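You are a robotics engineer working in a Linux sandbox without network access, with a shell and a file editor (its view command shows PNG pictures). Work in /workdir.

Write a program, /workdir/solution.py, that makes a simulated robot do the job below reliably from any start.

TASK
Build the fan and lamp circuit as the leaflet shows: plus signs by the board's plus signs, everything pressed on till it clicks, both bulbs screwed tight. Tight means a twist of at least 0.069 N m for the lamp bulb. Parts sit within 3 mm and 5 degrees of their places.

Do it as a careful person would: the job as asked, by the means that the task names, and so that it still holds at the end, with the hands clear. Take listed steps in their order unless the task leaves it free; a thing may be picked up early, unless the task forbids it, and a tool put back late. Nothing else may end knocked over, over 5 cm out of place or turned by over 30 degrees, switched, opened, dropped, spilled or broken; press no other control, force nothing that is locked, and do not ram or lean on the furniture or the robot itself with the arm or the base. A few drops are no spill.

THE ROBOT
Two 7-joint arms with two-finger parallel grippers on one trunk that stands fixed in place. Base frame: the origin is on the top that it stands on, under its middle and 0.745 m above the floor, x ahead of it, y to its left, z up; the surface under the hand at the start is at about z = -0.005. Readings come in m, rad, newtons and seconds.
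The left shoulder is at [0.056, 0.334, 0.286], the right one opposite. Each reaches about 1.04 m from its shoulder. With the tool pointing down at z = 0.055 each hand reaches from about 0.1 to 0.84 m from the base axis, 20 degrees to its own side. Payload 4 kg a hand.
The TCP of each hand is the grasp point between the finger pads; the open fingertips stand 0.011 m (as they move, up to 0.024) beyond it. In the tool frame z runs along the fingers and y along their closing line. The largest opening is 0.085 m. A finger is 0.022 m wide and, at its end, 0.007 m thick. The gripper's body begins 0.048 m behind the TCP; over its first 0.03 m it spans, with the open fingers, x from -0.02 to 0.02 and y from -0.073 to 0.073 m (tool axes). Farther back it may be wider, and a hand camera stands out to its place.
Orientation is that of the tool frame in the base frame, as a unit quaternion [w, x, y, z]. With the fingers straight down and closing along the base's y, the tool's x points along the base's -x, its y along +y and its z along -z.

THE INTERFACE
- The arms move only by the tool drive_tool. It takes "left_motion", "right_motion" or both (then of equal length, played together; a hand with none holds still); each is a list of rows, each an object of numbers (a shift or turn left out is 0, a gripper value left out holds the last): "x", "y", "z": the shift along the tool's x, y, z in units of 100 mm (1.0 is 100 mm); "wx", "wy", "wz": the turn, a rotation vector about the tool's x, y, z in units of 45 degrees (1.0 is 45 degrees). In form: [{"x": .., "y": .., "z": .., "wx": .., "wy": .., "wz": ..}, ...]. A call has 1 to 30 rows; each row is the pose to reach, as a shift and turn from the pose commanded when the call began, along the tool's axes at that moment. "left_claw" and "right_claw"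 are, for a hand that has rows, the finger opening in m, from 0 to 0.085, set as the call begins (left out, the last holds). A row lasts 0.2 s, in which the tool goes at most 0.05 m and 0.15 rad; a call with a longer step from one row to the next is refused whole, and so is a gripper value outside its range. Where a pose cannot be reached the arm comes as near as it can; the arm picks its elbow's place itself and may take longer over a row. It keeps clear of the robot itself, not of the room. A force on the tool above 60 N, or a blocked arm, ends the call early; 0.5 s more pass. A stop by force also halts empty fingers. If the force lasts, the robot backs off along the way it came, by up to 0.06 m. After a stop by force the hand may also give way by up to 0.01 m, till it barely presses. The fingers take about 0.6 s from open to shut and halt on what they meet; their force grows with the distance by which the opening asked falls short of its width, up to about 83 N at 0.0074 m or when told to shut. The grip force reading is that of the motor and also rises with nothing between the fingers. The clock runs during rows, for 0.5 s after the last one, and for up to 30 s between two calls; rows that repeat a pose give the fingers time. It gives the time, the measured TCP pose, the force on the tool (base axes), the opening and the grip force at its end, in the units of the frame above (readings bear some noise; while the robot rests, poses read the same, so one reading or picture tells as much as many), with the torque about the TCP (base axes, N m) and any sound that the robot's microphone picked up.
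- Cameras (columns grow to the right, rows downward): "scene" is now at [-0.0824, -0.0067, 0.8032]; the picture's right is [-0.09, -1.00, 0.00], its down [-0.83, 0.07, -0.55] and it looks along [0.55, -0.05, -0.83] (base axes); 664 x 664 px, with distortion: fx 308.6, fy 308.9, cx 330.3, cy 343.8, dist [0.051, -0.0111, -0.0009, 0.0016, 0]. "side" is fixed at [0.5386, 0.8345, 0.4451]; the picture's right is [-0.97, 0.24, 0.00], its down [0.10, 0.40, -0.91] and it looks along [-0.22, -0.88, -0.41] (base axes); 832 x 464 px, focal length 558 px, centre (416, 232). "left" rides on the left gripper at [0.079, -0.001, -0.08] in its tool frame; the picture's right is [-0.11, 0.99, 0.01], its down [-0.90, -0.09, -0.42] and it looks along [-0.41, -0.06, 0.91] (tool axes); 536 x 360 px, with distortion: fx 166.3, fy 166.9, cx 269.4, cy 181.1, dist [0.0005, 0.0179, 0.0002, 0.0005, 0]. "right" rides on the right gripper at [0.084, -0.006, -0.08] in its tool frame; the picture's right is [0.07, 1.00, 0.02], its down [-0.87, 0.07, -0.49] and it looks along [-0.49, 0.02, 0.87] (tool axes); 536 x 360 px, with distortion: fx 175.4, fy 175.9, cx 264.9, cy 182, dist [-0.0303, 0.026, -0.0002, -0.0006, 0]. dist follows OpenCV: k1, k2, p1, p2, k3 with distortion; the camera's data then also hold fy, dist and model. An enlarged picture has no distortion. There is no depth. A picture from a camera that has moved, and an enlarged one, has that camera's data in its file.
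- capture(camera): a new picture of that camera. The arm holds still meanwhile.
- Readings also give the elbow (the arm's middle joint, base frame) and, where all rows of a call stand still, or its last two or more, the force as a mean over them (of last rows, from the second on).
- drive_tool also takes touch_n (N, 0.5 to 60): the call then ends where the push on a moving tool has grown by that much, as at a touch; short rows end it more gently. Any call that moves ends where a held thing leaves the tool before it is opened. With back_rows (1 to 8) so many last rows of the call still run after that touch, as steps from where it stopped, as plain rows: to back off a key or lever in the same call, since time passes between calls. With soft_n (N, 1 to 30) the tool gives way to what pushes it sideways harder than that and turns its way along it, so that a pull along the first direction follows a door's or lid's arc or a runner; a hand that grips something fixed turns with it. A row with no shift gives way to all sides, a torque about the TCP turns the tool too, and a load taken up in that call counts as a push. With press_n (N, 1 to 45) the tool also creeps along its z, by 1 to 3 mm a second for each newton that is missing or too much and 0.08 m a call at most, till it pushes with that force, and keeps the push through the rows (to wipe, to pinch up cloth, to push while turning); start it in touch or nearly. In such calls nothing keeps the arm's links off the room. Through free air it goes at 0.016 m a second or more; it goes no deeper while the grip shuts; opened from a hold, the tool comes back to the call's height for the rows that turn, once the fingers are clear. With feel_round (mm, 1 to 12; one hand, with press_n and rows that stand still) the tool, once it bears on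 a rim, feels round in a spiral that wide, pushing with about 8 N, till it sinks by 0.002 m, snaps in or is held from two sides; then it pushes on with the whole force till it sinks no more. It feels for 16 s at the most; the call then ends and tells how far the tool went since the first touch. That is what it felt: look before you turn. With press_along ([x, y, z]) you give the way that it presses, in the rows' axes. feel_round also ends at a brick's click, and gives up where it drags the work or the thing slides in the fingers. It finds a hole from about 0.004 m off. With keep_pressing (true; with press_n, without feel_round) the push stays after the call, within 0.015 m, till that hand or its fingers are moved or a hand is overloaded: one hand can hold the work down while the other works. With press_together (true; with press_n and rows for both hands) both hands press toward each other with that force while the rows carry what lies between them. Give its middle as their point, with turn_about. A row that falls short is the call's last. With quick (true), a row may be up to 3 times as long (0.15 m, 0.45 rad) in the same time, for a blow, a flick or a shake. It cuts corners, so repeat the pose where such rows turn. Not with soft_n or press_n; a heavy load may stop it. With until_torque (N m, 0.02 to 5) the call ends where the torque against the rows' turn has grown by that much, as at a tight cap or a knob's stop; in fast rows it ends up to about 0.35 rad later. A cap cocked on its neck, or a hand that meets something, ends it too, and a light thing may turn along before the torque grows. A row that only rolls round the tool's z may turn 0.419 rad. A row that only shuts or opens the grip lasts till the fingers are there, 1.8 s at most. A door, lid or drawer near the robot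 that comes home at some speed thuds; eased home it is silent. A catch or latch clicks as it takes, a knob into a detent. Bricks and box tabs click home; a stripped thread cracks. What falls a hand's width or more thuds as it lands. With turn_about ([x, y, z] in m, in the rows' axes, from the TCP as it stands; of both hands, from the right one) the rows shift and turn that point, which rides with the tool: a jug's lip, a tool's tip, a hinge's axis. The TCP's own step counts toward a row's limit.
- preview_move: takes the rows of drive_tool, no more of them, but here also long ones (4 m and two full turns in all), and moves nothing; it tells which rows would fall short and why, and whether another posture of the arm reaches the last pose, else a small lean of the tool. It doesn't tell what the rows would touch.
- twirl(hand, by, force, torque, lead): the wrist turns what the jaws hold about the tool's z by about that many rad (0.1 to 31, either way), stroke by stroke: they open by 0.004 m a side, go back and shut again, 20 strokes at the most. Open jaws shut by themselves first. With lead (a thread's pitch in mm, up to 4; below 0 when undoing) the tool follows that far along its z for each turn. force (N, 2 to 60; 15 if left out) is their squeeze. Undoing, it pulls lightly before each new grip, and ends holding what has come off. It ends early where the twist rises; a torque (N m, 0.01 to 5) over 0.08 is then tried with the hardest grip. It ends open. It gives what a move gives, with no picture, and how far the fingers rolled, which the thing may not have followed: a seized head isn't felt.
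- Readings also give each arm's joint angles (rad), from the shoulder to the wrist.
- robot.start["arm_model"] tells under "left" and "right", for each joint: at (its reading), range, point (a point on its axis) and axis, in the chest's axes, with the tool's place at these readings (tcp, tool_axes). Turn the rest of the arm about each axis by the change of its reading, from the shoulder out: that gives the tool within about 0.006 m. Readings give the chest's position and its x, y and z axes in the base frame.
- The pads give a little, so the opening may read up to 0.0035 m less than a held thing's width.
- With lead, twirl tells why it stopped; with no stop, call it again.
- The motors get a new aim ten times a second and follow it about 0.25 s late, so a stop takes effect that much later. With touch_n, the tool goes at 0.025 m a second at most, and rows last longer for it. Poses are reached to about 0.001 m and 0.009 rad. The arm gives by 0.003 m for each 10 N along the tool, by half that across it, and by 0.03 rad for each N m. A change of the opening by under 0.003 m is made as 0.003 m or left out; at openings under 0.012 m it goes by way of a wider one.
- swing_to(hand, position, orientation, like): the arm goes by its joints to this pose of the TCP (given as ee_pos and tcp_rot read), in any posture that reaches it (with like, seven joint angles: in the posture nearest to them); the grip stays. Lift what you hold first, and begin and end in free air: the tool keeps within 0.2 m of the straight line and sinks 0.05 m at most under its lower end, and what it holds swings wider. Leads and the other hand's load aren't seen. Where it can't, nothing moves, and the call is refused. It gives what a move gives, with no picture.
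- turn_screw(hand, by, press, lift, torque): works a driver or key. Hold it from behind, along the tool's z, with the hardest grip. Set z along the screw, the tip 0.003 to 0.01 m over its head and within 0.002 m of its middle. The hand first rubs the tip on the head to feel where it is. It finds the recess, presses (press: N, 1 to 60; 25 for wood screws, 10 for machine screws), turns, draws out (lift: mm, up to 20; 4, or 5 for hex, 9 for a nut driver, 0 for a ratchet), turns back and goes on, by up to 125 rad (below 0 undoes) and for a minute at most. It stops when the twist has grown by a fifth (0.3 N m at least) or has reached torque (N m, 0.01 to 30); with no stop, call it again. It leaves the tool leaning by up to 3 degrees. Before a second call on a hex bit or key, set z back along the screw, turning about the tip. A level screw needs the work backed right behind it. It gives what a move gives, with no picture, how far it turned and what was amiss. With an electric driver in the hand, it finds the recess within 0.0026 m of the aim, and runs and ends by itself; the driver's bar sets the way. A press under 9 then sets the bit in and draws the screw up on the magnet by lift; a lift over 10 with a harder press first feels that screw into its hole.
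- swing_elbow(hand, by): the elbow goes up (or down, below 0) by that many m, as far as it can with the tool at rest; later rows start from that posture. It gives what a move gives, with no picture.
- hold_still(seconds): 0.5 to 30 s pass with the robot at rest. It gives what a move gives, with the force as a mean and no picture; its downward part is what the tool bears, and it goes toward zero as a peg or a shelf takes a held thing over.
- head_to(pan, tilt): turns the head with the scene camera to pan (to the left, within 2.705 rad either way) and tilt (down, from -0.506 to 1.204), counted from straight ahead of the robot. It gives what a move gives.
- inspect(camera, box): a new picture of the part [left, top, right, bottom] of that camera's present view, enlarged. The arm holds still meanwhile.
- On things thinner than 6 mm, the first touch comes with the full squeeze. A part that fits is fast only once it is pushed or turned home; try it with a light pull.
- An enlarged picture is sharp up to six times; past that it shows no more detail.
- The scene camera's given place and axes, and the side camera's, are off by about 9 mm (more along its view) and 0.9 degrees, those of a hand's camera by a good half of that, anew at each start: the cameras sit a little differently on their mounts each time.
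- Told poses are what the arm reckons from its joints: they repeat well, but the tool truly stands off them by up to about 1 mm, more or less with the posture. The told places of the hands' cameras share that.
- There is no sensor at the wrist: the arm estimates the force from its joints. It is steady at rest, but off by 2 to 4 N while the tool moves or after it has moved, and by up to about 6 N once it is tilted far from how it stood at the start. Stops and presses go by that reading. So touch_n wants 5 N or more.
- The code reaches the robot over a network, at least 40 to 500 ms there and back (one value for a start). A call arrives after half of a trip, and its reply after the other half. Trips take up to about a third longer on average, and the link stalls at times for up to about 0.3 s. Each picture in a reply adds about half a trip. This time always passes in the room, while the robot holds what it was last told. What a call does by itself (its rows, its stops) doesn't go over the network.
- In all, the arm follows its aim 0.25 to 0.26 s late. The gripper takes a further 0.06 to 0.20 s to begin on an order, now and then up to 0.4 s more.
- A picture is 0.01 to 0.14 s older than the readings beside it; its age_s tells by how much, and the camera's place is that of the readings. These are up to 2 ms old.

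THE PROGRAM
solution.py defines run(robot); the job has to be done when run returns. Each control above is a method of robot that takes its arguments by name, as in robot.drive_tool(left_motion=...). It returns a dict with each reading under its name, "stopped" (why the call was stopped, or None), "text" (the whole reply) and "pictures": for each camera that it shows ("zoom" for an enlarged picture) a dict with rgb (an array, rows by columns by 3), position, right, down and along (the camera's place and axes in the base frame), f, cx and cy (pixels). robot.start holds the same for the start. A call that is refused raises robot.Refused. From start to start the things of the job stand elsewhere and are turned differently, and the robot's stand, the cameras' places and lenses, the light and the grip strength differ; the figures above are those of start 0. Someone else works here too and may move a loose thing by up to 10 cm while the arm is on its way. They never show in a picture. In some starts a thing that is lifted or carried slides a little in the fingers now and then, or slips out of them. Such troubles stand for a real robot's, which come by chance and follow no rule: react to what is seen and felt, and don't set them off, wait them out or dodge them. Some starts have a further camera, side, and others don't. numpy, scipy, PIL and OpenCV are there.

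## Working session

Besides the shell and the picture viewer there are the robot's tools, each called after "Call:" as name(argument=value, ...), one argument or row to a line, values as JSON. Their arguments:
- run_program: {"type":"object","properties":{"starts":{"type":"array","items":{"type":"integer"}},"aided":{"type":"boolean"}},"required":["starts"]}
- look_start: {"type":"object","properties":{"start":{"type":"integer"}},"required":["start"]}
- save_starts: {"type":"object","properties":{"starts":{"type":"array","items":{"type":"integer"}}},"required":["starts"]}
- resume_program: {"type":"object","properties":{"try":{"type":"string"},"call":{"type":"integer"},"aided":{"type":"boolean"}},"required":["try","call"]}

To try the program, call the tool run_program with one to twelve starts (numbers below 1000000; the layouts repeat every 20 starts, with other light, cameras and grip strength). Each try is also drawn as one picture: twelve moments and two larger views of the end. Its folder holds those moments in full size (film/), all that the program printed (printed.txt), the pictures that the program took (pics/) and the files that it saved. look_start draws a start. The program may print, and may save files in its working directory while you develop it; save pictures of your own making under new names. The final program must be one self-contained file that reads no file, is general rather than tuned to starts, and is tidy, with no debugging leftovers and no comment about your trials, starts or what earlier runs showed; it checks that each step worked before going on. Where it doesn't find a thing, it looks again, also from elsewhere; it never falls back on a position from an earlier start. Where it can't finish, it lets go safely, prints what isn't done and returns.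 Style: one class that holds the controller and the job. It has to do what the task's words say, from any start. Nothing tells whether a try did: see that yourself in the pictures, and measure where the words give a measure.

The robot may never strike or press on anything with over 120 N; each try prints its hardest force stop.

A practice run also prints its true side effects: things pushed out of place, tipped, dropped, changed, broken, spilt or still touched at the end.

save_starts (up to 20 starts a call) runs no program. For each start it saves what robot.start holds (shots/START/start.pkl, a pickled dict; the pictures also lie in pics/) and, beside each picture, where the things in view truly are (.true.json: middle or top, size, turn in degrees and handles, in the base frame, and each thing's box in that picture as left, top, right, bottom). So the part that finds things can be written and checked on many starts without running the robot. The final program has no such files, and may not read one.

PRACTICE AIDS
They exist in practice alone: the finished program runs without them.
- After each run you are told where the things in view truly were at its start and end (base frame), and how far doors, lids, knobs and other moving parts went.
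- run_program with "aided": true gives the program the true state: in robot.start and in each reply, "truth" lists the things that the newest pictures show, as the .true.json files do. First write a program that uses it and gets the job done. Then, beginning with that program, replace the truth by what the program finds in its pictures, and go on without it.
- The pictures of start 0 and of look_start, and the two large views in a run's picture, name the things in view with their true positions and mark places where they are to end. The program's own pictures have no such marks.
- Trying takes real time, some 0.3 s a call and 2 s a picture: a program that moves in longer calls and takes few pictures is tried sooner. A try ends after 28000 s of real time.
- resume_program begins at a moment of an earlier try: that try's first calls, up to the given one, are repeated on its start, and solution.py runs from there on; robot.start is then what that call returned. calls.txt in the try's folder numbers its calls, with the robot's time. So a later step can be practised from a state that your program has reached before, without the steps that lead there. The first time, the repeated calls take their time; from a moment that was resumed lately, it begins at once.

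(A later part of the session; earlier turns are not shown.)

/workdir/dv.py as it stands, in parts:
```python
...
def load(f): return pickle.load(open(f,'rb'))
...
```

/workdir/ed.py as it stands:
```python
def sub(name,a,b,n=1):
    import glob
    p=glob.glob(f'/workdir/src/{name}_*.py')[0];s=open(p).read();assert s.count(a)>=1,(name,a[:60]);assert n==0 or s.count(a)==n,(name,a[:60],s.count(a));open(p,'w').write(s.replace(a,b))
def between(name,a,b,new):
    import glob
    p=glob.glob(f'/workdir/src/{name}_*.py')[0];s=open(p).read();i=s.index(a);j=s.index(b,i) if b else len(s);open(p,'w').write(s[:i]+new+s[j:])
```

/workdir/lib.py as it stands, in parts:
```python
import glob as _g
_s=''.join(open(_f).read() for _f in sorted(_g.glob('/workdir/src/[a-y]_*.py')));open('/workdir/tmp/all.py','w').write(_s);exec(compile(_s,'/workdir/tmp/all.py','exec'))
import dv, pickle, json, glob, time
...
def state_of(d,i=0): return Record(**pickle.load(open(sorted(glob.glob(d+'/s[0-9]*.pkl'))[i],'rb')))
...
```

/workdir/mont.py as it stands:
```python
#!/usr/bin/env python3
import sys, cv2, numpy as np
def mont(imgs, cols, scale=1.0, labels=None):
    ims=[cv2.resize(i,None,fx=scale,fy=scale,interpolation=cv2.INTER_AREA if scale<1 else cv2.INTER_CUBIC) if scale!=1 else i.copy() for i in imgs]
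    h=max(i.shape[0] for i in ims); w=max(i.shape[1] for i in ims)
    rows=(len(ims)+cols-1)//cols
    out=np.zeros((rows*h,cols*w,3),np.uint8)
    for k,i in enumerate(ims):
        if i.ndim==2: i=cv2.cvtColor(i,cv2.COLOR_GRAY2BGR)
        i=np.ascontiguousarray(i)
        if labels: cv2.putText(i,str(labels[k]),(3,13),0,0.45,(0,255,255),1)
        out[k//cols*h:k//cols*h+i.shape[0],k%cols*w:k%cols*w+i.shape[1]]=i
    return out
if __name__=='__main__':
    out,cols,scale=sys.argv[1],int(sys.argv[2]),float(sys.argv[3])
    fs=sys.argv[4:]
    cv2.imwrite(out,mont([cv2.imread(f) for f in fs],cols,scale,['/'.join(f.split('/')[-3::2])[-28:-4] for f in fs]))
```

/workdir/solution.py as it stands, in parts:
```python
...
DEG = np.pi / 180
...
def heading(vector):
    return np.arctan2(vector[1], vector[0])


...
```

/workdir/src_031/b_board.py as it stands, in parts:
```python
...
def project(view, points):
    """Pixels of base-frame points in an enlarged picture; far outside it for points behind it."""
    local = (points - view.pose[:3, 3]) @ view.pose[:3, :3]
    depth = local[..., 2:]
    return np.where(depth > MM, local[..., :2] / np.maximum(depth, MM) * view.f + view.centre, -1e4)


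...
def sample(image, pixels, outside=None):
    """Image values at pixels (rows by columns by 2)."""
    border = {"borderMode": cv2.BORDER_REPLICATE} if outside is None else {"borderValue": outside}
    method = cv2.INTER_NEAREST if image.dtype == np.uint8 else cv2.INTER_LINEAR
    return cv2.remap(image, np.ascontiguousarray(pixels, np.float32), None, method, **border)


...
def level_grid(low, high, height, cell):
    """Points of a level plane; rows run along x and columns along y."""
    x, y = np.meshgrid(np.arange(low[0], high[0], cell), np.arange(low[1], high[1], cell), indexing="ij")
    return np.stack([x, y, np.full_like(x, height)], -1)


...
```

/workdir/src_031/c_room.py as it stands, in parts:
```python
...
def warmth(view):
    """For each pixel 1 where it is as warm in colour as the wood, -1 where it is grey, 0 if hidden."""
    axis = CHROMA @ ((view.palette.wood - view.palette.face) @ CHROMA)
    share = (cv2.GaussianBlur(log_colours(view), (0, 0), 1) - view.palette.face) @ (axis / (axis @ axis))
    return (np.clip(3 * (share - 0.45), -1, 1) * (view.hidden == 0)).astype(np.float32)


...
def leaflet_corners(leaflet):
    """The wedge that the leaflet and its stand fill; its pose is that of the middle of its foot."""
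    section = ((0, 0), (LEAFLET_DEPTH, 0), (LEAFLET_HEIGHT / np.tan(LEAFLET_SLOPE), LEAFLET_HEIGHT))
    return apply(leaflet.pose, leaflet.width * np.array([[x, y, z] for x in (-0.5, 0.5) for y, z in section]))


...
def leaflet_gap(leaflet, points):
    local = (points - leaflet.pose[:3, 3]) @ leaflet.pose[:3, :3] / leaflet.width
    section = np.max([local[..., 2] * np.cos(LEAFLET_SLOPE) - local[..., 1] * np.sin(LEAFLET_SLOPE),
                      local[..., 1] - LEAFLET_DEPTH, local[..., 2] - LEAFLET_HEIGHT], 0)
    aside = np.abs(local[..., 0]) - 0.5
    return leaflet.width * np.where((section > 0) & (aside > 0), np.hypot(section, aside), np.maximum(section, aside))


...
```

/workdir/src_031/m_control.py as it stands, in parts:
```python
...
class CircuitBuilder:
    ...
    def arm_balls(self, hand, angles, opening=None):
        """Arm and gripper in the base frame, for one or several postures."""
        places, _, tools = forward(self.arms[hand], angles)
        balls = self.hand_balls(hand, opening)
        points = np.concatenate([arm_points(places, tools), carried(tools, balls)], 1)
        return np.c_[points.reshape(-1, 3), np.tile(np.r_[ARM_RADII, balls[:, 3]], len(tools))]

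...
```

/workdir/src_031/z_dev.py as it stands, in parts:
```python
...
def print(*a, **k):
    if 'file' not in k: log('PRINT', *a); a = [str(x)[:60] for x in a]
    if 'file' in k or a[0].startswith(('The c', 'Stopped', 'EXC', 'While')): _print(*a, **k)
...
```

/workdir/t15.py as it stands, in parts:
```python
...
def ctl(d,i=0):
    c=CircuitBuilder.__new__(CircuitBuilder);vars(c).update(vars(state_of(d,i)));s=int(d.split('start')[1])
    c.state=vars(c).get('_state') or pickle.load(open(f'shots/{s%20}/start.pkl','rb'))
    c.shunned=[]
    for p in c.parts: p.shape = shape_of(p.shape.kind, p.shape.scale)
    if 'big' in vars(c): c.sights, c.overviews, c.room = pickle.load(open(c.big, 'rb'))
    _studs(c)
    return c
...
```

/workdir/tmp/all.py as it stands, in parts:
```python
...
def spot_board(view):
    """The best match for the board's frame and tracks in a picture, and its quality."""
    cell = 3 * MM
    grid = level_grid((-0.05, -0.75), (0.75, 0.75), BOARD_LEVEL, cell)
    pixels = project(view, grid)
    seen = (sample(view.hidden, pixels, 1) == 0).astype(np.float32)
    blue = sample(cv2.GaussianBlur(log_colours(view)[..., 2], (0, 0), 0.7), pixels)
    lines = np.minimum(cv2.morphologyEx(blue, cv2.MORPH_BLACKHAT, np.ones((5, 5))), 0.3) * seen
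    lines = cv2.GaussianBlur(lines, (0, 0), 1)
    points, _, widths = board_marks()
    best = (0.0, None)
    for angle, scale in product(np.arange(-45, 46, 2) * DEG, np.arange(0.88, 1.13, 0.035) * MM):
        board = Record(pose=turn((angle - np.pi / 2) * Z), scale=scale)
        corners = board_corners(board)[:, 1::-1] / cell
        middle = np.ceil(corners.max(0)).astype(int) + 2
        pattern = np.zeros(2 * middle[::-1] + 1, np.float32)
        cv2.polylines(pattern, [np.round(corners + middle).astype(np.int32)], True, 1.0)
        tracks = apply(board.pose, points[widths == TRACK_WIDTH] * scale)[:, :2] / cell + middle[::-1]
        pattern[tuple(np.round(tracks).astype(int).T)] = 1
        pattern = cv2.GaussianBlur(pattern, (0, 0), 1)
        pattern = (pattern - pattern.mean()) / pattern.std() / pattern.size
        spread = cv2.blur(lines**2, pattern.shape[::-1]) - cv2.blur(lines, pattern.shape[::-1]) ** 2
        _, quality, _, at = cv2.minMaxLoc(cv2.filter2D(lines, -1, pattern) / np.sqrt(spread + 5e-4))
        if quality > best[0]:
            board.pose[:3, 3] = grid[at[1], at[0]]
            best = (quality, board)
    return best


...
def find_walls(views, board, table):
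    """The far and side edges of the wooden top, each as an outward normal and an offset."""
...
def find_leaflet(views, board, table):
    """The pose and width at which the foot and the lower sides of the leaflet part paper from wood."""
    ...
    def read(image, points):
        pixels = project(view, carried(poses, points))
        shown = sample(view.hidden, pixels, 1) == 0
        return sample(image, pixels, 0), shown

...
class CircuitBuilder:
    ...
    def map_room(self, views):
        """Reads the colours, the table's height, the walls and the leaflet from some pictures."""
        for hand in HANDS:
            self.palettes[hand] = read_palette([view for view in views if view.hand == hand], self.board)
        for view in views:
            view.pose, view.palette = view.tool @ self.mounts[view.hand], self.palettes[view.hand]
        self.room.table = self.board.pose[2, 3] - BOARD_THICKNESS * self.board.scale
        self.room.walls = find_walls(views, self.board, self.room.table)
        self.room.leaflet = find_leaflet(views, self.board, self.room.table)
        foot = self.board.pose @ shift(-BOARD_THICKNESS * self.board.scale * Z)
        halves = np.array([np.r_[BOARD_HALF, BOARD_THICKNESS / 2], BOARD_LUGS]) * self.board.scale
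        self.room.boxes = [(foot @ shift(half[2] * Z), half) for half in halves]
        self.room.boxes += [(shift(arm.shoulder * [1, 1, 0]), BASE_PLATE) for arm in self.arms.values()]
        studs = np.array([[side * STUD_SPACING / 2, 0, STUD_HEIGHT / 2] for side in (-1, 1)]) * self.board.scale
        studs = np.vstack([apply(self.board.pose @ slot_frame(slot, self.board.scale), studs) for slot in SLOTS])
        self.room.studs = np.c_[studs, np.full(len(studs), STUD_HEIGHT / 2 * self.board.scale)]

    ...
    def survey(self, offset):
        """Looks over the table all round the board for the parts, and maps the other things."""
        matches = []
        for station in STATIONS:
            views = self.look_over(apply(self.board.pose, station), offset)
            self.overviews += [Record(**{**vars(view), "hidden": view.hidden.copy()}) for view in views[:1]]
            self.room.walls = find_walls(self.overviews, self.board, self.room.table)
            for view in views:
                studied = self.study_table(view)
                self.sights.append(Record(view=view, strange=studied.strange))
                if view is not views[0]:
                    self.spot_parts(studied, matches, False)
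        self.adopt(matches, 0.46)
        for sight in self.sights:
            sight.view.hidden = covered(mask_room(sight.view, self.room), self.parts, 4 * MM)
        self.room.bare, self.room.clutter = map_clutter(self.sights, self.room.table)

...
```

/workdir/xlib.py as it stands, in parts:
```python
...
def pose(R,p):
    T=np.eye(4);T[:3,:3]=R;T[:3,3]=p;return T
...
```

Call:
resume_program(
  try="031_start232",
  call=485,
)

```text
start 232: the program ran to its end; ended at 880 s after 2 calls; force stops 0; side effects: none; picture: runs/034_start232/film.png
truly, at the start (base frame, m): bridge block middle [0.321, -0.282, 0.007], turned -166.0 degrees; bridge block middle [0.422, 0.255, 0.007], turned -149.0 degrees; bridge block middle [0.513, -0.336, 0.007], turned 29.0 degrees; fuse block middle [0.292, 0.227, 0.01], turned 105.0 degrees; diode block middle [0.175, 0.004, 0.01], turned -73.0 degrees; resistor block middle [0.359, -0.504, 0.01], turned -6.0 degrees; resistor block middle [0.167, -0.156, 0.01], turned 58.0 degrees; capacitor block middle [0.051, 0.225, 0.01], turned 154.0 degrees; buzzer block middle [0.088, 0.065, 0.012], turned 168.0 degrees; lamp block middle [0.619, 0.209, 0.012], turned 36.0 degrees; lamp block middle [0.175, -0.385, 0.012], turned 39.0 degrees; motor block middle [0.32, -0.374, 0.01], turned 174.0 degrees; lamp bulb middle [0.418, -0.42, 0.009], turned -91.0 degrees; lamp bulb middle [0.539, 0.242, 0.009], turned -93.0 degrees; fan middle [0.482, 0.198, 0.012], turned 37.0 degrees; power pack middle [0.45, -0.275, 0.015], turned 52.0 degrees
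truly, at the end (base frame, m): bridge block middle [0.289, -0.108, 0.022], turned -89.0 degrees; bridge block middle [0.454, -0.163, 0.023], turned 91.0 degrees; bridge block middle [0.452, -0.046, 0.022], turned 91.0 degrees; fuse block middle [0.45, 0.02, 0.025], turned 91.0 degrees; diode block middle [0.287, 0.016, 0.026], turned -89.0 degrees; resistor block middle [0.339, -0.075, 0.026], turned 91.0 degrees; resistor block middle [0.338, -0.017, 0.026], turned 91.0 degrees; capacitor block middle [0.341, -0.196, 0.031], turned -89.0 degrees; buzzer block middle [0.404, -0.194, 0.028], turned 91.0 degrees; lamp block middle [0.4, -0.016, 0.027], turned -89.0 degrees; lamp block middle [0.401, -0.074, 0.027], turned 91.0 degrees; motor block middle [0.372, -0.137, 0.042], turned 91.0 degrees; lamp bulb middle [0.544, -0.423, 0.009], turned -142.0 degrees; lamp bulb middle [0.539, 0.242, 0.009], turned -93.0 degrees; fan middle [0.482, 0.198, 0.012], turned 37.0 degrees; power pack middle [0.45, -0.275, 0.015], turned 52.0 degrees
['clock: 879.6', 'left_ee_pos: [0.7122, 0.2327, 0.3528]', 'left_tcp_rot: [-0.253, 0.886, 0.179, 0.345]', 'left_wrist_force: [-10.6, 22.1, -6.8]', 'left_wrist_torque: [-0.99, 0.25, -0.57]', 'left_grip_width: 0.0392', 'left_gripper_force: 0.0', 'left_joint angles: [1.051, 0.916, 1.323, 1.175, -0.195, 1.025, -0.52]', 'left_elbow: [0.237, 0.0411, 0.5369]', 'stops so far: 1', 'stopped (left hand): the arm was blocked; the commanded pose is now the measured one']
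stopped (left hand): the arm was blocked; the commanded pose is now the measured one
```

Call:
resume_program(
  try="031_start232",
  call=483,
)

```text
start 232: the program ran to its end; ended at 877 s after 2 calls; force stops 0; side effects: none; picture: runs/035_start232/film.png
truly, at the start (base frame, m): bridge block middle [0.321, -0.282, 0.007], turned -166.0 degrees; bridge block middle [0.422, 0.255, 0.007], turned -149.0 degrees; bridge block middle [0.513, -0.336, 0.007], turned 29.0 degrees; fuse block middle [0.292, 0.227, 0.01], turned 105.0 degrees; diode block middle [0.175, 0.004, 0.01], turned -73.0 degrees; resistor block middle [0.359, -0.504, 0.01], turned -6.0 degrees; resistor block middle [0.167, -0.156, 0.01], turned 58.0 degrees; capacitor block middle [0.051, 0.225, 0.01], turned 154.0 degrees; buzzer block middle [0.088, 0.065, 0.012], turned 168.0 degrees; lamp block middle [0.619, 0.209, 0.012], turned 36.0 degrees; lamp block middle [0.175, -0.385, 0.012], turned 39.0 degrees; motor block middle [0.32, -0.374, 0.01], turned 174.0 degrees; lamp bulb middle [0.418, -0.42, 0.009], turned -91.0 degrees; lamp bulb middle [0.539, 0.242, 0.009], turned -93.0 degrees; fan middle [0.482, 0.198, 0.012], turned 37.0 degrees; power pack middle [0.45, -0.275, 0.015], turned 52.0 degrees
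truly, at the end (base frame, m): bridge block middle [0.289, -0.108, 0.022], turned -89.0 degrees; bridge block middle [0.454, -0.163, 0.023], turned 91.0 degrees; bridge block middle [0.452, -0.046, 0.022], turned 91.0 degrees; fuse block middle [0.45, 0.02, 0.025], turned 91.0 degrees; diode block middle [0.287, 0.016, 0.026], turned -89.0 degrees; resistor block middle [0.339, -0.075, 0.026], turned 91.0 degrees; resistor block middle [0.338, -0.017, 0.026], turned 91.0 degrees; capacitor block middle [0.341, -0.196, 0.031], turned -89.0 degrees; buzzer block middle [0.404, -0.194, 0.028], turned 91.0 degrees; lamp block middle [0.4, -0.016, 0.027], turned -89.0 degrees; lamp block middle [0.401, -0.074, 0.027], turned 91.0 degrees; motor block middle [0.372, -0.137, 0.042], turned 91.0 degrees; lamp bulb middle [0.544, -0.423, 0.009], turned -142.0 degrees; lamp bulb middle [0.539, 0.242, 0.009], turned -93.0 degrees; fan middle [0.482, 0.198, 0.012], turned 37.0 degrees; power pack middle [0.45, -0.275, 0.015], turned 52.0 degrees
['clock: 876.5', 'left_ee_pos: [0.6233, 0.4294, 0.3284]', 'left_tcp_rot: [-0.217, 0.793, 0.519, 0.234]', 'left_wrist_force: [0.7, -0.8, -0.1]', 'left_wrist_torque: [-0.06, -0.07, 0.11]', 'left_grip_width: 0.0392', 'left_gripper_force: 0.0', 'left_joint angles: [0.794, 0.916, 1.522, 1.281, -0.449, 1.264, -0.686]', 'left_elbow: [0.305, 0.0971, 0.5369]']
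None
```

```bash
cd /workdir && cp final_031.py solution.py && cat src/c_room.py
```

```text
# ---------------------------------------------------------------- the room

CHROMA = np.array([[0.707, -0.707, 0.0], [0.408, 0.408, -0.816]], np.float32).T  # reddish, yellowish
LEAFLET_HEIGHT, LEAFLET_DEPTH, LEAFLET_SLOPE = 0.635, 0.46, 60 * DEG  # lengths in its widths
TALL_THINGS, FAR_SIDE = 0.3, 0.45  # till the room is known, things this high may stand from this x on
BASE_PLATE = np.array([0.058, 0.058, 0.006])  # half sizes of the plate under each arm
NEAR_EDGE = -0.1  # no part lies behind this x
MAP_LOW, MAP_HIGH, MAP_CELL = np.array([0.08, -1.0]), np.array([0.85, 0.9]), 5 * MM
MAP_LEVELS = 40


def seen_colours(view, points):
    pixels = project(view, points)[None]
    return sample(log_colours(view), pixels)[sample(view.hidden, pixels, 1) == 0]


def read_palette(views, board):
    """The log colours of the board's face and of the wooden top, as one camera shows them."""
    points = level_grid((-0.3, -0.22), (0.3, 0.1), 0, 6 * MM).reshape(-1, 3)
    beyond = (np.abs(points[:, :2]) - BOARD_HALF * board.scale).max(1)
    face, wood = (np.median(np.vstack([seen_colours(view, apply(board.pose, points[chosen])) for view in views]), 0)
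                  for chosen in (beyond < -0.02, beyond > 0.02))
    return Record(face=face, wood=wood)


def warmth(view):
    """For each pixel 1 where it is as warm in colour as the wood, -1 where it is grey, 0 if hidden."""
    axis = CHROMA @ ((view.palette.wood - view.palette.face) @ CHROMA)
    share = (cv2.GaussianBlur(log_colours(view), (0, 0), 1) - view.palette.face) @ (axis / (axis @ axis))
    return (np.clip(3 * (share - 0.45), -1, 1) * (view.hidden == 0)).astype(np.float32)


def find_walls(views, board, table):
    """The far and side edges of the wooden top, each as an outward normal and an offset."""
    cell = 0.01
    grid = level_grid((0.05, -1.3), (1.1, 1.3), table, cell)
    votes = np.array([sample(warmth(view), project(view, grid), 0) for view in views])
    wood = cv2.morphologyEx((votes.max(0) > 0.6).astype(np.uint8), cv2.MORPH_OPEN, np.ones((3, 3))) > 0
    grey = ~wood & (votes.min(0) < -0.6)

    def edge(angle):
        normal = np.array([np.cos(angle), np.sin(angle), 0])
        bins = board.pose[:3, 3] @ normal + np.arange(0.22, 1.3, cell)
        inner, outer = (np.convolve(np.histogram(grid[mask] @ normal, bins)[0], np.ones(4), "valid")
                        for mask in (wood, grey))
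        length = np.minimum(inner[:-4] - 3 * inner[4:], outer[4:]) * cell / 4
        return max(length.max(), 0), normal, bins[length.argmax() + 4] - cell / 2

    options = [[edge(angle + side * np.pi / 2) for side in (-1, 0, 1)] for angle in np.arange(-30, 30.5, 1) * DEG]
    best = max(options, key=lambda edges: sum(length**2 for length, _, _ in edges))
    return [(normal, offset) for length, normal, offset in best if length > 0.15]


def leaflet_corners(leaflet):
    """The wedge that the leaflet and its stand fill; its pose is that of the middle of its foot."""
    section = ((0, 0), (LEAFLET_DEPTH, 0), (LEAFLET_HEIGHT / np.tan(LEAFLET_SLOPE), LEAFLET_HEIGHT))
    return apply(leaflet.pose, leaflet.width * np.array([[x, y, z] for x in (-0.5, 0.5) for y, z in section]))


def find_leaflet(views, board, table):
    """The pose and width at which the foot and the lower sides of the leaflet part paper from wood."""
    up = np.array([0, np.cos(LEAFLET_SLOPE), np.sin(LEAFLET_SLOPE)])
    edges = [(x * X, -up) for x in np.linspace(-0.48, 0.48, 15)]
    edges += [(x * X + rise * up, 2 * x * X) for x in (-0.5, 0.5) for rise in np.linspace(0.03, 0.2, 6)]
    points, outward = np.array(edges).transpose(1, 0, 2)
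    images = [warmth(view) for view in views]
    for view, image in zip(views, images):
        paint_hull(image, view, board_corners(board, 8 * MM), 0)
    pose, width = shift((table - board.pose[2, 3]) * Z) @ board.pose @ shift(0.2 * Y), 435 * board.scale
    for step, count, band in ((0.014, 10, 0.018), (0.005, 5, 0.008), (0.002, 4, 0.004)):
        steps = np.arange(-count, count + 1) * step
        poses = np.array([pose @ shift([x, y, 0]) @ turn(3 * angle * Z) for x, y, angle in product(steps, repeat=3)])
        widths = width + 2 * steps[np.abs(steps) < 0.026]
        score = np.array([sum(
            side * sample(image, project(view, carried(poses, points * width + side * band * outward)), 0).sum(1)
            for view, image in zip(views, images) for side in (-1, 1)) for width in widths])
        pose, width = poses[score.max(0).argmax()], widths[score.max(1).argmax()]
    return Record(pose=pose, width=width)


def leaflet_gap(leaflet, points):
    local = (points - leaflet.pose[:3, 3]) @ leaflet.pose[:3, :3] / leaflet.width
    section = np.max([local[..., 2] * np.cos(LEAFLET_SLOPE) - local[..., 1] * np.sin(LEAFLET_SLOPE),
                      local[..., 1] - LEAFLET_DEPTH, local[..., 2] - LEAFLET_HEIGHT], 0)
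    aside = np.abs(local[..., 0]) - 0.5
    return leaflet.width * np.where((section > 0) & (aside > 0), np.hypot(section, aside), np.maximum(section, aside))


def room_gap(room, points):
    """Distance from the walls, the leaflet and the things that don't belong to the kit."""
    if room.leaflet is None:
        return np.maximum(points[..., 2] - room.table - TALL_THINGS, FAR_SIDE - points[..., 0])
    gap = leaflet_gap(room.leaflet, points)
    for normal, offset in room.walls:
        gap = np.minimum(gap, offset - points @ normal)
    if room.clutter is None:
        return np.minimum(gap, points[..., 2] - room.table - TALL_THINGS / 2)
    cells = np.round((points - np.r_[MAP_LOW, room.table]) / MAP_CELL).astype(int)
    inside = np.clip(cells, 0, np.array(room.clutter.shape) - 1)
    above = np.maximum(cells - inside, 0)[..., 2] * MAP_CELL
    return np.minimum(gap, np.hypot(room.clutter[inside[..., 0], inside[..., 1], inside[..., 2]], above))


def box_corners(pose, half):
    return apply(pose, np.array(list(product((-1, 1), repeat=3))) * half)


def mask_room(view, room):
    """Hides all in a picture but the wooden top and the loose things on it."""
    corners = leaflet_corners(room.leaflet)[:, None] + box_corners(np.eye(4), 4 * MM)
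    paint_hull(view.hidden, view, corners.reshape(-1, 3))
    for pose, half in room.boxes:
        paint_hull(view.hidden, view, box_corners(pose, half + 2 * MM))
    height, width = view.hidden.shape
    points = on_level(view, np.dstack(np.meshgrid(np.arange(0, width, 4), np.arange(0, height, 4))), room.table)
    beyond = np.max([points @ normal - offset for normal, offset in [(-X, -NEAR_EDGE), *room.walls]], 0) > -0.01
    view.hidden |= cv2.resize(beyond.astype(np.uint8), (width, height), interpolation=cv2.INTER_NEAREST)
    return view
```

```bash
cd /workdir && ls runs/034_start232/pics | head; cat > t48.py <<'E'
from t15 import *
c=ctl('runs/032_start232')
print(c.room.walls,leaflet_corners(c.room.leaflet).round(3))
for d in ('runs/029_start212','runs/028_start212'):
    k=ctl(d);print(k.room.walls,leaflet_corners(k.room.leaflet)[[2,5]].round(3))
for q in ([0.794, 0.916, 1.522, 1.281, -0.449, 1.264, -0.686],[0.866, 1.037, 1.412, 1.25, -0.307, 1.225, -0.552],[1.051, 0.916, 1.323, 1.175, -0.195, 1.025, -0.52]):
    B=c.arm_balls('left',np.array(q),0.039);g=leaflet_gap(c.room.leaflet,B[:,:3])-B[:,3]
    print(g.min().round(3),B[g.argmin()].round(3),[(o-B[:,:3]@n-B[:,3]).min().round(3) for n,o in c.room.walls])
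ims=[cv2.resize(cv2.imread(f),None,fx=s,fy=s) for f,s in zip(sorted(glob.glob('runs/034_start232/pics/*.png'))[-2:],(1.4,.76))]+[cv2.imread(sorted(glob.glob('runs/034_start232/film/*.png'))[-1])]
ims=[cv2.resize(i,(i.shape[1]*500//i.shape[0],500)) for i in ims]
cv2.imwrite('tmp/a.png',dv.gam(np.hstack(ims),.7))
E
OMP_NUM_THREADS=1 python t48.py
```

```text
539_left.json
539_left.png
540_scene.json
540_scene.png
[(array([ 0.0349, -0.9994,  0.    ]), np.float64(0.6333974836240225))] [[ 0.531  0.162 -0.001]
 [ 0.739  0.167 -0.001]
 [ 0.696  0.166  0.286]
 [ 0.54  -0.29  -0.001]
 [ 0.748 -0.286 -0.001]
 [ 0.706 -0.287  0.286]]
[(array([ 0.0175, -0.9998,  0.    ]), np.float64(0.6265284577189579)), (array([0.9998, 0.0175, 0.    ]), np.float64(0.7335993807843775))] [[ 0.696  0.168  0.286]
 [ 0.705 -0.284  0.286]]
[(array([ 0.0175, -0.9998,  0.    ]), np.float64(0.6264755426045479)), (array([0.9998, 0.0175, 0.    ]), np.float64(0.7335624169232989))] [[ 0.696  0.168  0.286]
 [ 0.705 -0.284  0.286]]
0.196 [0.604 0.34  0.377 0.018] [np.float64(0.648)]
0.112 [0.616 0.241 0.42  0.044] [np.float64(0.609)]
0.058 [0.714 0.183 0.353 0.01 ] [np.float64(0.595)]
```

View /workdir/tmp/a.png

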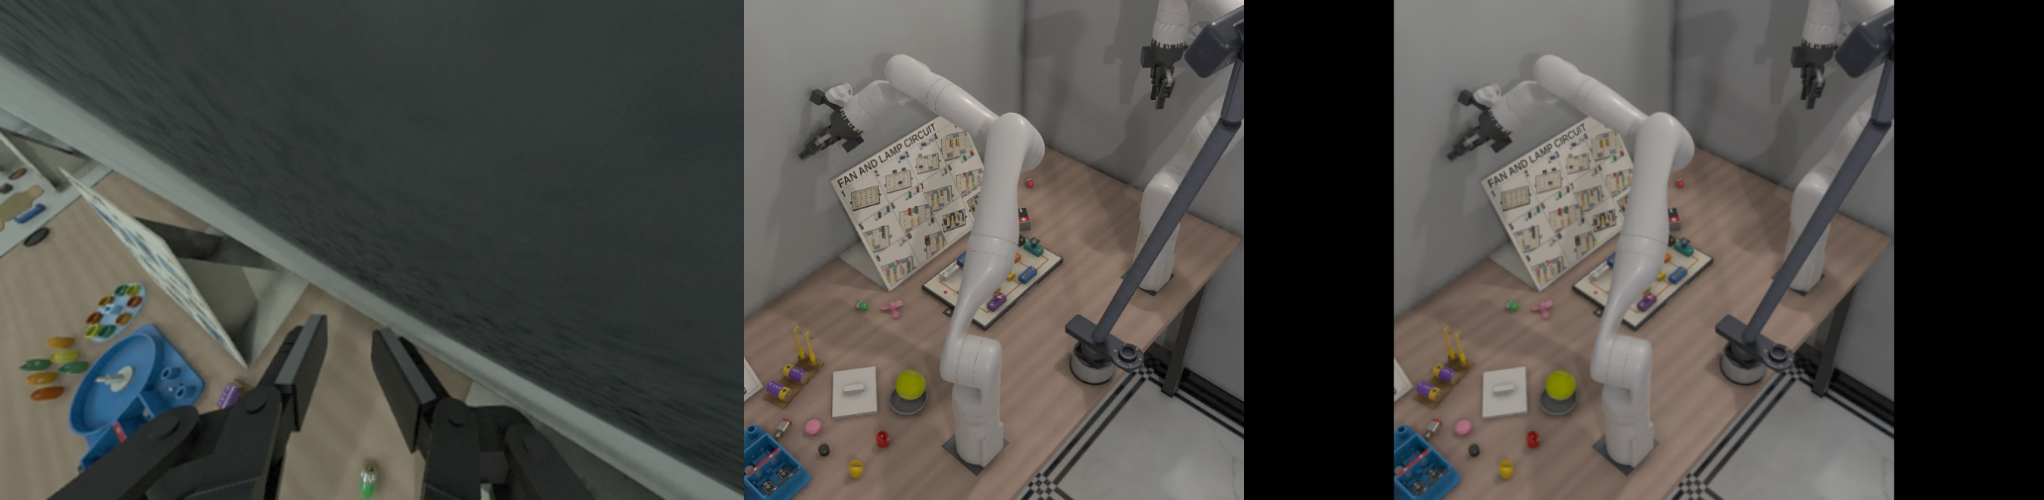

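```bash
cd /workdir && cmp solution.py final_031.py; cat > t49.py <<'E'
from t15 import *
R={}
for f in sorted(glob.glob('runs/0[23]*/big.pkl')):
    s=int(f.split('start')[1].split('/')[0])
    try: sights,ov,room=pickle.load(open(f,'rb'))
    except Exception as e: continue
    back=leaflet_corners(room.leaflet)[[1,4]].mean(0)
    R.setdefault(s%20,{})[s]=' '.join('%s%.2f'%('RFL'[int(round(heading(n)/np.pi*2))+1],o)+('(%+.2f,%+d)'%(o-back@n,round((heading(n)-heading(room.leaflet.pose[:,1]))/DEG)) if n[0]>.7 else '') for n,o in room.walls)
for k in sorted(R): print(k,' | '.join('%d: %s'%x for x in R[k].items()))
E
OMP_NUM_THREADS=1 python t49.py
```

```text
0 140: R0.59 F0.70(-0.00,+0) | 220: R0.59 F0.69(-0.00,+0)
1 121: R0.68 F0.71(-0.01,+0) | 201: R0.68 F0.71(-0.01,+0) | 221: R0.68 F0.71(-0.01,+0)
2 122: R0.60 F0.72(+0.00,-1) | 202: R0.60 F0.72(+0.00,-1) | 222: R0.60 F0.72(+0.00,-1)
3 123: R0.44 F0.74(+0.03,-1) L1.35 | 203: R0.44 F0.74(+0.03,-1) L1.35 | 223: R0.44 F0.74(+0.03,-1) L1.35
4 124: R0.70 F0.70(+0.00,-2) | 144: R0.70 F0.70(+0.01,-2) | 204: R0.70 F0.70(+0.01,-2) | 224: R0.70 F0.70(+0.01,-2)
5 125: R0.71 F0.74(-0.00,+1) | 145: R0.72 F0.74(+0.01,+2) | 205: R0.72 F0.74(+0.00,+2) | 225: R0.71 F0.74(-0.00,+1)
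6 126: R0.51 F0.66(+0.04,+0) | 146: R0.51 F0.66(+0.04,+0) | 206: R0.51 F0.66(+0.04,+0) | 226: R0.51 F0.66(+0.03,+1)
7 127: R0.54 F0.74(-0.01,+0) | 147: R0.54 | 207: R0.54 F0.74(-0.01,+0) | 227: R0.54
8 128: R0.52 F0.75(+0.02,+3) | 208: R0.52 F0.74(+0.03,+4) | 228: R0.52 F0.74(+0.02,+3)
9 129: R0.65 F0.72(+0.05,+3) | 209: R0.65 F0.72(+0.05,+3) | 229: R0.65 F0.72(+0.05,+3)
10 130: R0.66 F0.73(+0.02,+3) | 150: R0.66 F0.73(+0.02,+3) | 210: R0.66 F0.73(+0.02,+3) | 230: R0.66 F0.73(+0.02,+3)
11 131: R0.89 F0.72(+0.03,-1) | 211: R0.89 F0.71(+0.01,-2)
12 132: R0.63 F0.73(-0.01,+0) | 212: R0.63 F0.73(-0.01,+0) | 232: R0.63
13 133: R0.60 F0.72(+0.03,+8) | 213: R0.61 F0.71(+0.03,+9)
14 134: R0.65 F0.74(+0.02,+0) | 214: R0.65 F0.74(+0.02,+0)
15 135: R0.47 F0.70(+0.02,-2) | 215: R0.47 F0.70(+0.02,-2)
16 136: R0.54 F0.73(+0.01,-4) | 216: R0.54 F0.73(+0.00,-4)
17 137: R0.92 F0.66(+0.00,-2) | 217: R0.92 F0.66(+0.01,-1)
18 138: R0.49 F0.72(+0.04,-5) L1.31 | 218: R0.48 F0.71(+0.03,-6)
19 139:  | 159: R0.55 F0.72(-0.01,+2) | 219: R0.54 F0.73(+0.01,+0)
```

```bash
cd /workdir && cat > t50.py <<'E'
from t15 import *
ims=[]
for d in ('runs/032_start232','runs/029_start227','runs/025_start147','runs/029_start212'):
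    c=ctl(d);views=c.overviews;cell=.01
    grid = level_grid((0.05, -1.3), (1.1, 1.3), c.room.table, cell)
    votes = np.array([sample(warmth(view), project(view, grid), 0) for view in views])
    wood = cv2.morphologyEx((votes.max(0) > 0.6).astype(np.uint8), cv2.MORPH_OPEN, np.ones((3, 3))) > 0
    grey = ~wood & (votes.min(0) < -0.6)
    a=np.dstack([grey*200,wood*130,wood*230]).astype(np.uint8)
    p,n=(votes>.6).sum(0),(votes<-.6).sum(0)
    b=np.dstack([n/(p+n+1e-3)*255,p*0,p/(p+n+1e-3)*255]).astype(np.uint8)
    if a.shape[0]>a.shape[1]: a=a.transpose(1,0,2);b=b.transpose(1,0,2)
    ims.append(cv2.resize(np.hstack([a[::-1,::-1],b[::-1,::-1]]),None,fx=2,fy=2,interpolation=0))
cv2.imwrite('tmp/a.png',np.vstack(ims))
E
OMP_NUM_THREADS=1 python t50.py
```

```text
(no output)
```

View /workdir/tmp/a.png

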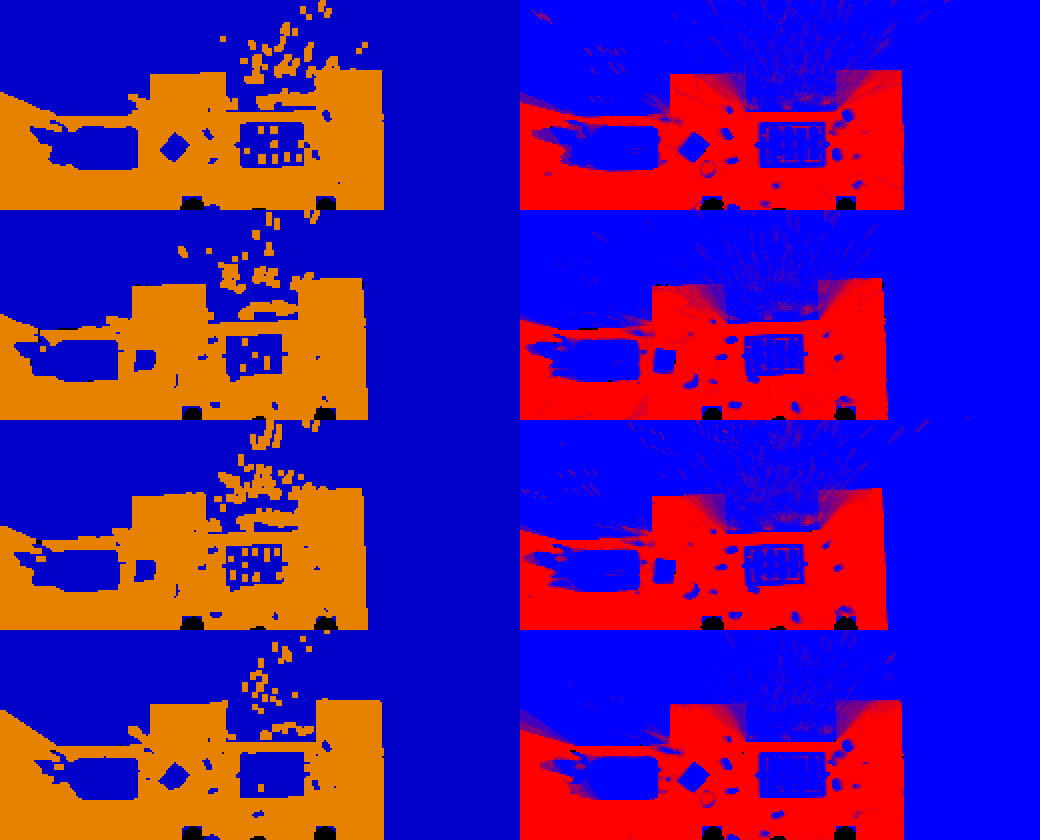

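```bash
cd /workdir && cat > e3.py <<'E'
from ed import *
sub('c','''def find_walls(views, board, table):
    """The far and side edges of the wooden top, each as an outward normal and an offset."""
''','''def find_walls(views, board, room):
    """The far and side edges of the wooden top, each as an outward normal and an offset.

    Where the far edge doesn't show, the back of the leaflet's stand is taken for it.
    """
''')
sub('c','(1.1, 1.3), table, cell)','(1.1, 1.3), room.table, cell)')
sub('c','''    wood = cv2.morphologyEx((votes.max(0) > 0.6).astype(np.uint8), cv2.MORPH_OPEN, np.ones((3, 3))) > 0
    grey = ~wood & (votes.min(0) < -0.6)
''','''    warm, cold = (votes > 0.6).sum(0), (votes < -0.6).sum(0)
    wood = cv2.morphologyEx((warm > cold / 3).astype(np.uint8), cv2.MORPH_OPEN, np.ones((3, 3))) > 0
    grey = ~wood & (cold > 0)
''')
sub('c','''    return [(normal, offset) for length, normal, offset in best if length > 0.15]
''','''    walls = [(normal, offset) for length, normal, offset in best if length > SHORTEST_WALL]
    length, ahead, _ = best[1]
    if length <= SHORTEST_WALL:
        walls.append((ahead, (leaflet_corners(room.leaflet) @ ahead).max()))
    return walls
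''')
sub('c','''NEAR_EDGE =''','''SHORTEST_WALL = 0.15  # so much of an edge has to show
NEAR_EDGE =''')
sub('n','''        self.room.walls = find_walls(views, self.board, self.room.table)
        self.room.leaflet = find_leaflet(views, self.board, self.room.table)
''','''        self.room.leaflet = find_leaflet(views, self.board, self.room.table)
        self.room.walls = find_walls(views, self.board, self.room)
''')
sub('n','find_walls(self.overviews, self.board, self.room.table)','find_walls(self.overviews, self.board, self.room)')
E
python e3.py && cat > t51.py <<'E'
from t15 import *
import lib
src=open('tmp/all.py').read();i=src.index('def find_walls');j=src.index('    walls = [(normal');exec(src[i:j]+'    return best\n',vars(lib))
R={}
for f in sorted(glob.glob('runs/0[23]*/big.pkl')):
    d=f[:-8];s=int(f.split('start')[1].split('/')[0])
    if s%2!=int(sys.argv[1]): continue
    sights,ov,room=pickle.load(open(f,'rb'));b=state_of(d,0).board
    W=[lib.find_walls(v,b,room) for v in (ov[:8],ov[:16],ov)]
    t=''
    for k in range(3):
        L=[w[k][0] for w in W];O=[w[k][2] for w in W]
        if k<2 or max(L)>.15: t+=' %s%.2f'%('RFL'[k],O[-1])+('~%.2f'%np.ptp(O))*int(np.ptp(O)>.02)+('/%.2f'%min(L))*int(min(L)<.3)
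    R.setdefault(s%20,{})[s]=t
for k in sorted(R): print(k,' | '.join('%d:%s'%x for x in R[k].items()))
E
(OMP_NUM_THREADS=1 python t51.py 0 > tmp/s1.txt 2>&1 & OMP_NUM_THREADS=1 python t51.py 1 > tmp/s2.txt 2>&1; wait; cat tmp/s1.txt tmp/s2.txt | sort -n)
```

```text
0 140: R0.59 F0.70 | 220: R0.59 F0.69
1 121: R0.68 F0.71 | 201: R0.68 F0.71 | 221: R0.68 F0.71
2 122: R0.60 F0.72 | 202: R0.60 F0.72 | 222: R0.60 F0.72
3 123: R0.44 F0.74 L1.35/0.07 | 203: R0.44 F0.74 L1.34~0.22/0.05 | 223: R0.44 F0.74 L1.35~0.17/0.04
4 124: R0.70 F0.70 | 144: R0.70 F0.70 | 204: R0.71 F0.70 | 224: R0.70 F0.70
5 125: R0.71 F0.74 | 145: R0.71 F0.73 | 205: R0.71 F0.74 | 225: R0.71 F0.74
6 126: R0.51 F0.66 | 146: R0.51 F0.66 | 206: R0.51 F0.66 | 226: R0.51 F0.66
7 127: R0.54 F0.74 | 147: R0.54 F0.74 | 207: R0.54 F0.74 | 227: R0.54 F0.74
8 128: R0.52 F0.75 | 208: R0.52 F0.74 | 228: R0.52 F0.74
9 129: R0.65 F0.72 | 209: R0.65 F0.72 | 229: R0.65 F0.72
10 130: R0.66 F0.73 | 150: R0.66 F0.73 | 210: R0.66 F0.73 | 230: R0.66 F0.73
11 131: R0.89 F0.71 | 211: R0.89 F0.71
12 132: R0.63 F0.73 | 212: R0.63 F0.73 | 232: R0.63 F0.73
13 133: R0.60 F0.72 | 213: R0.61 F0.72
14 134: R0.65 F0.74 | 214: R0.65 F0.74
15 135: R0.47 F0.70 | 215: R0.47 F0.70
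16 136: R0.54 F0.73 | 216: R0.54 F0.73
17 137: R0.92 F0.66 | 217: R0.92 F0.66
18 138: R0.49 F0.71 | 218: R0.48 F0.71
19 139: R0.55 F0.72 | 159: R0.54 F0.72 | 219: R0.55 F0.72
```

```bash
cd /workdir && cat src/[a-y]_*.py > solution.py && python -c "import solution" && awk 'length>120' solution.py | wc -l && cp solution.py final_036.py && cp -r src src_036
```

```text
0
```

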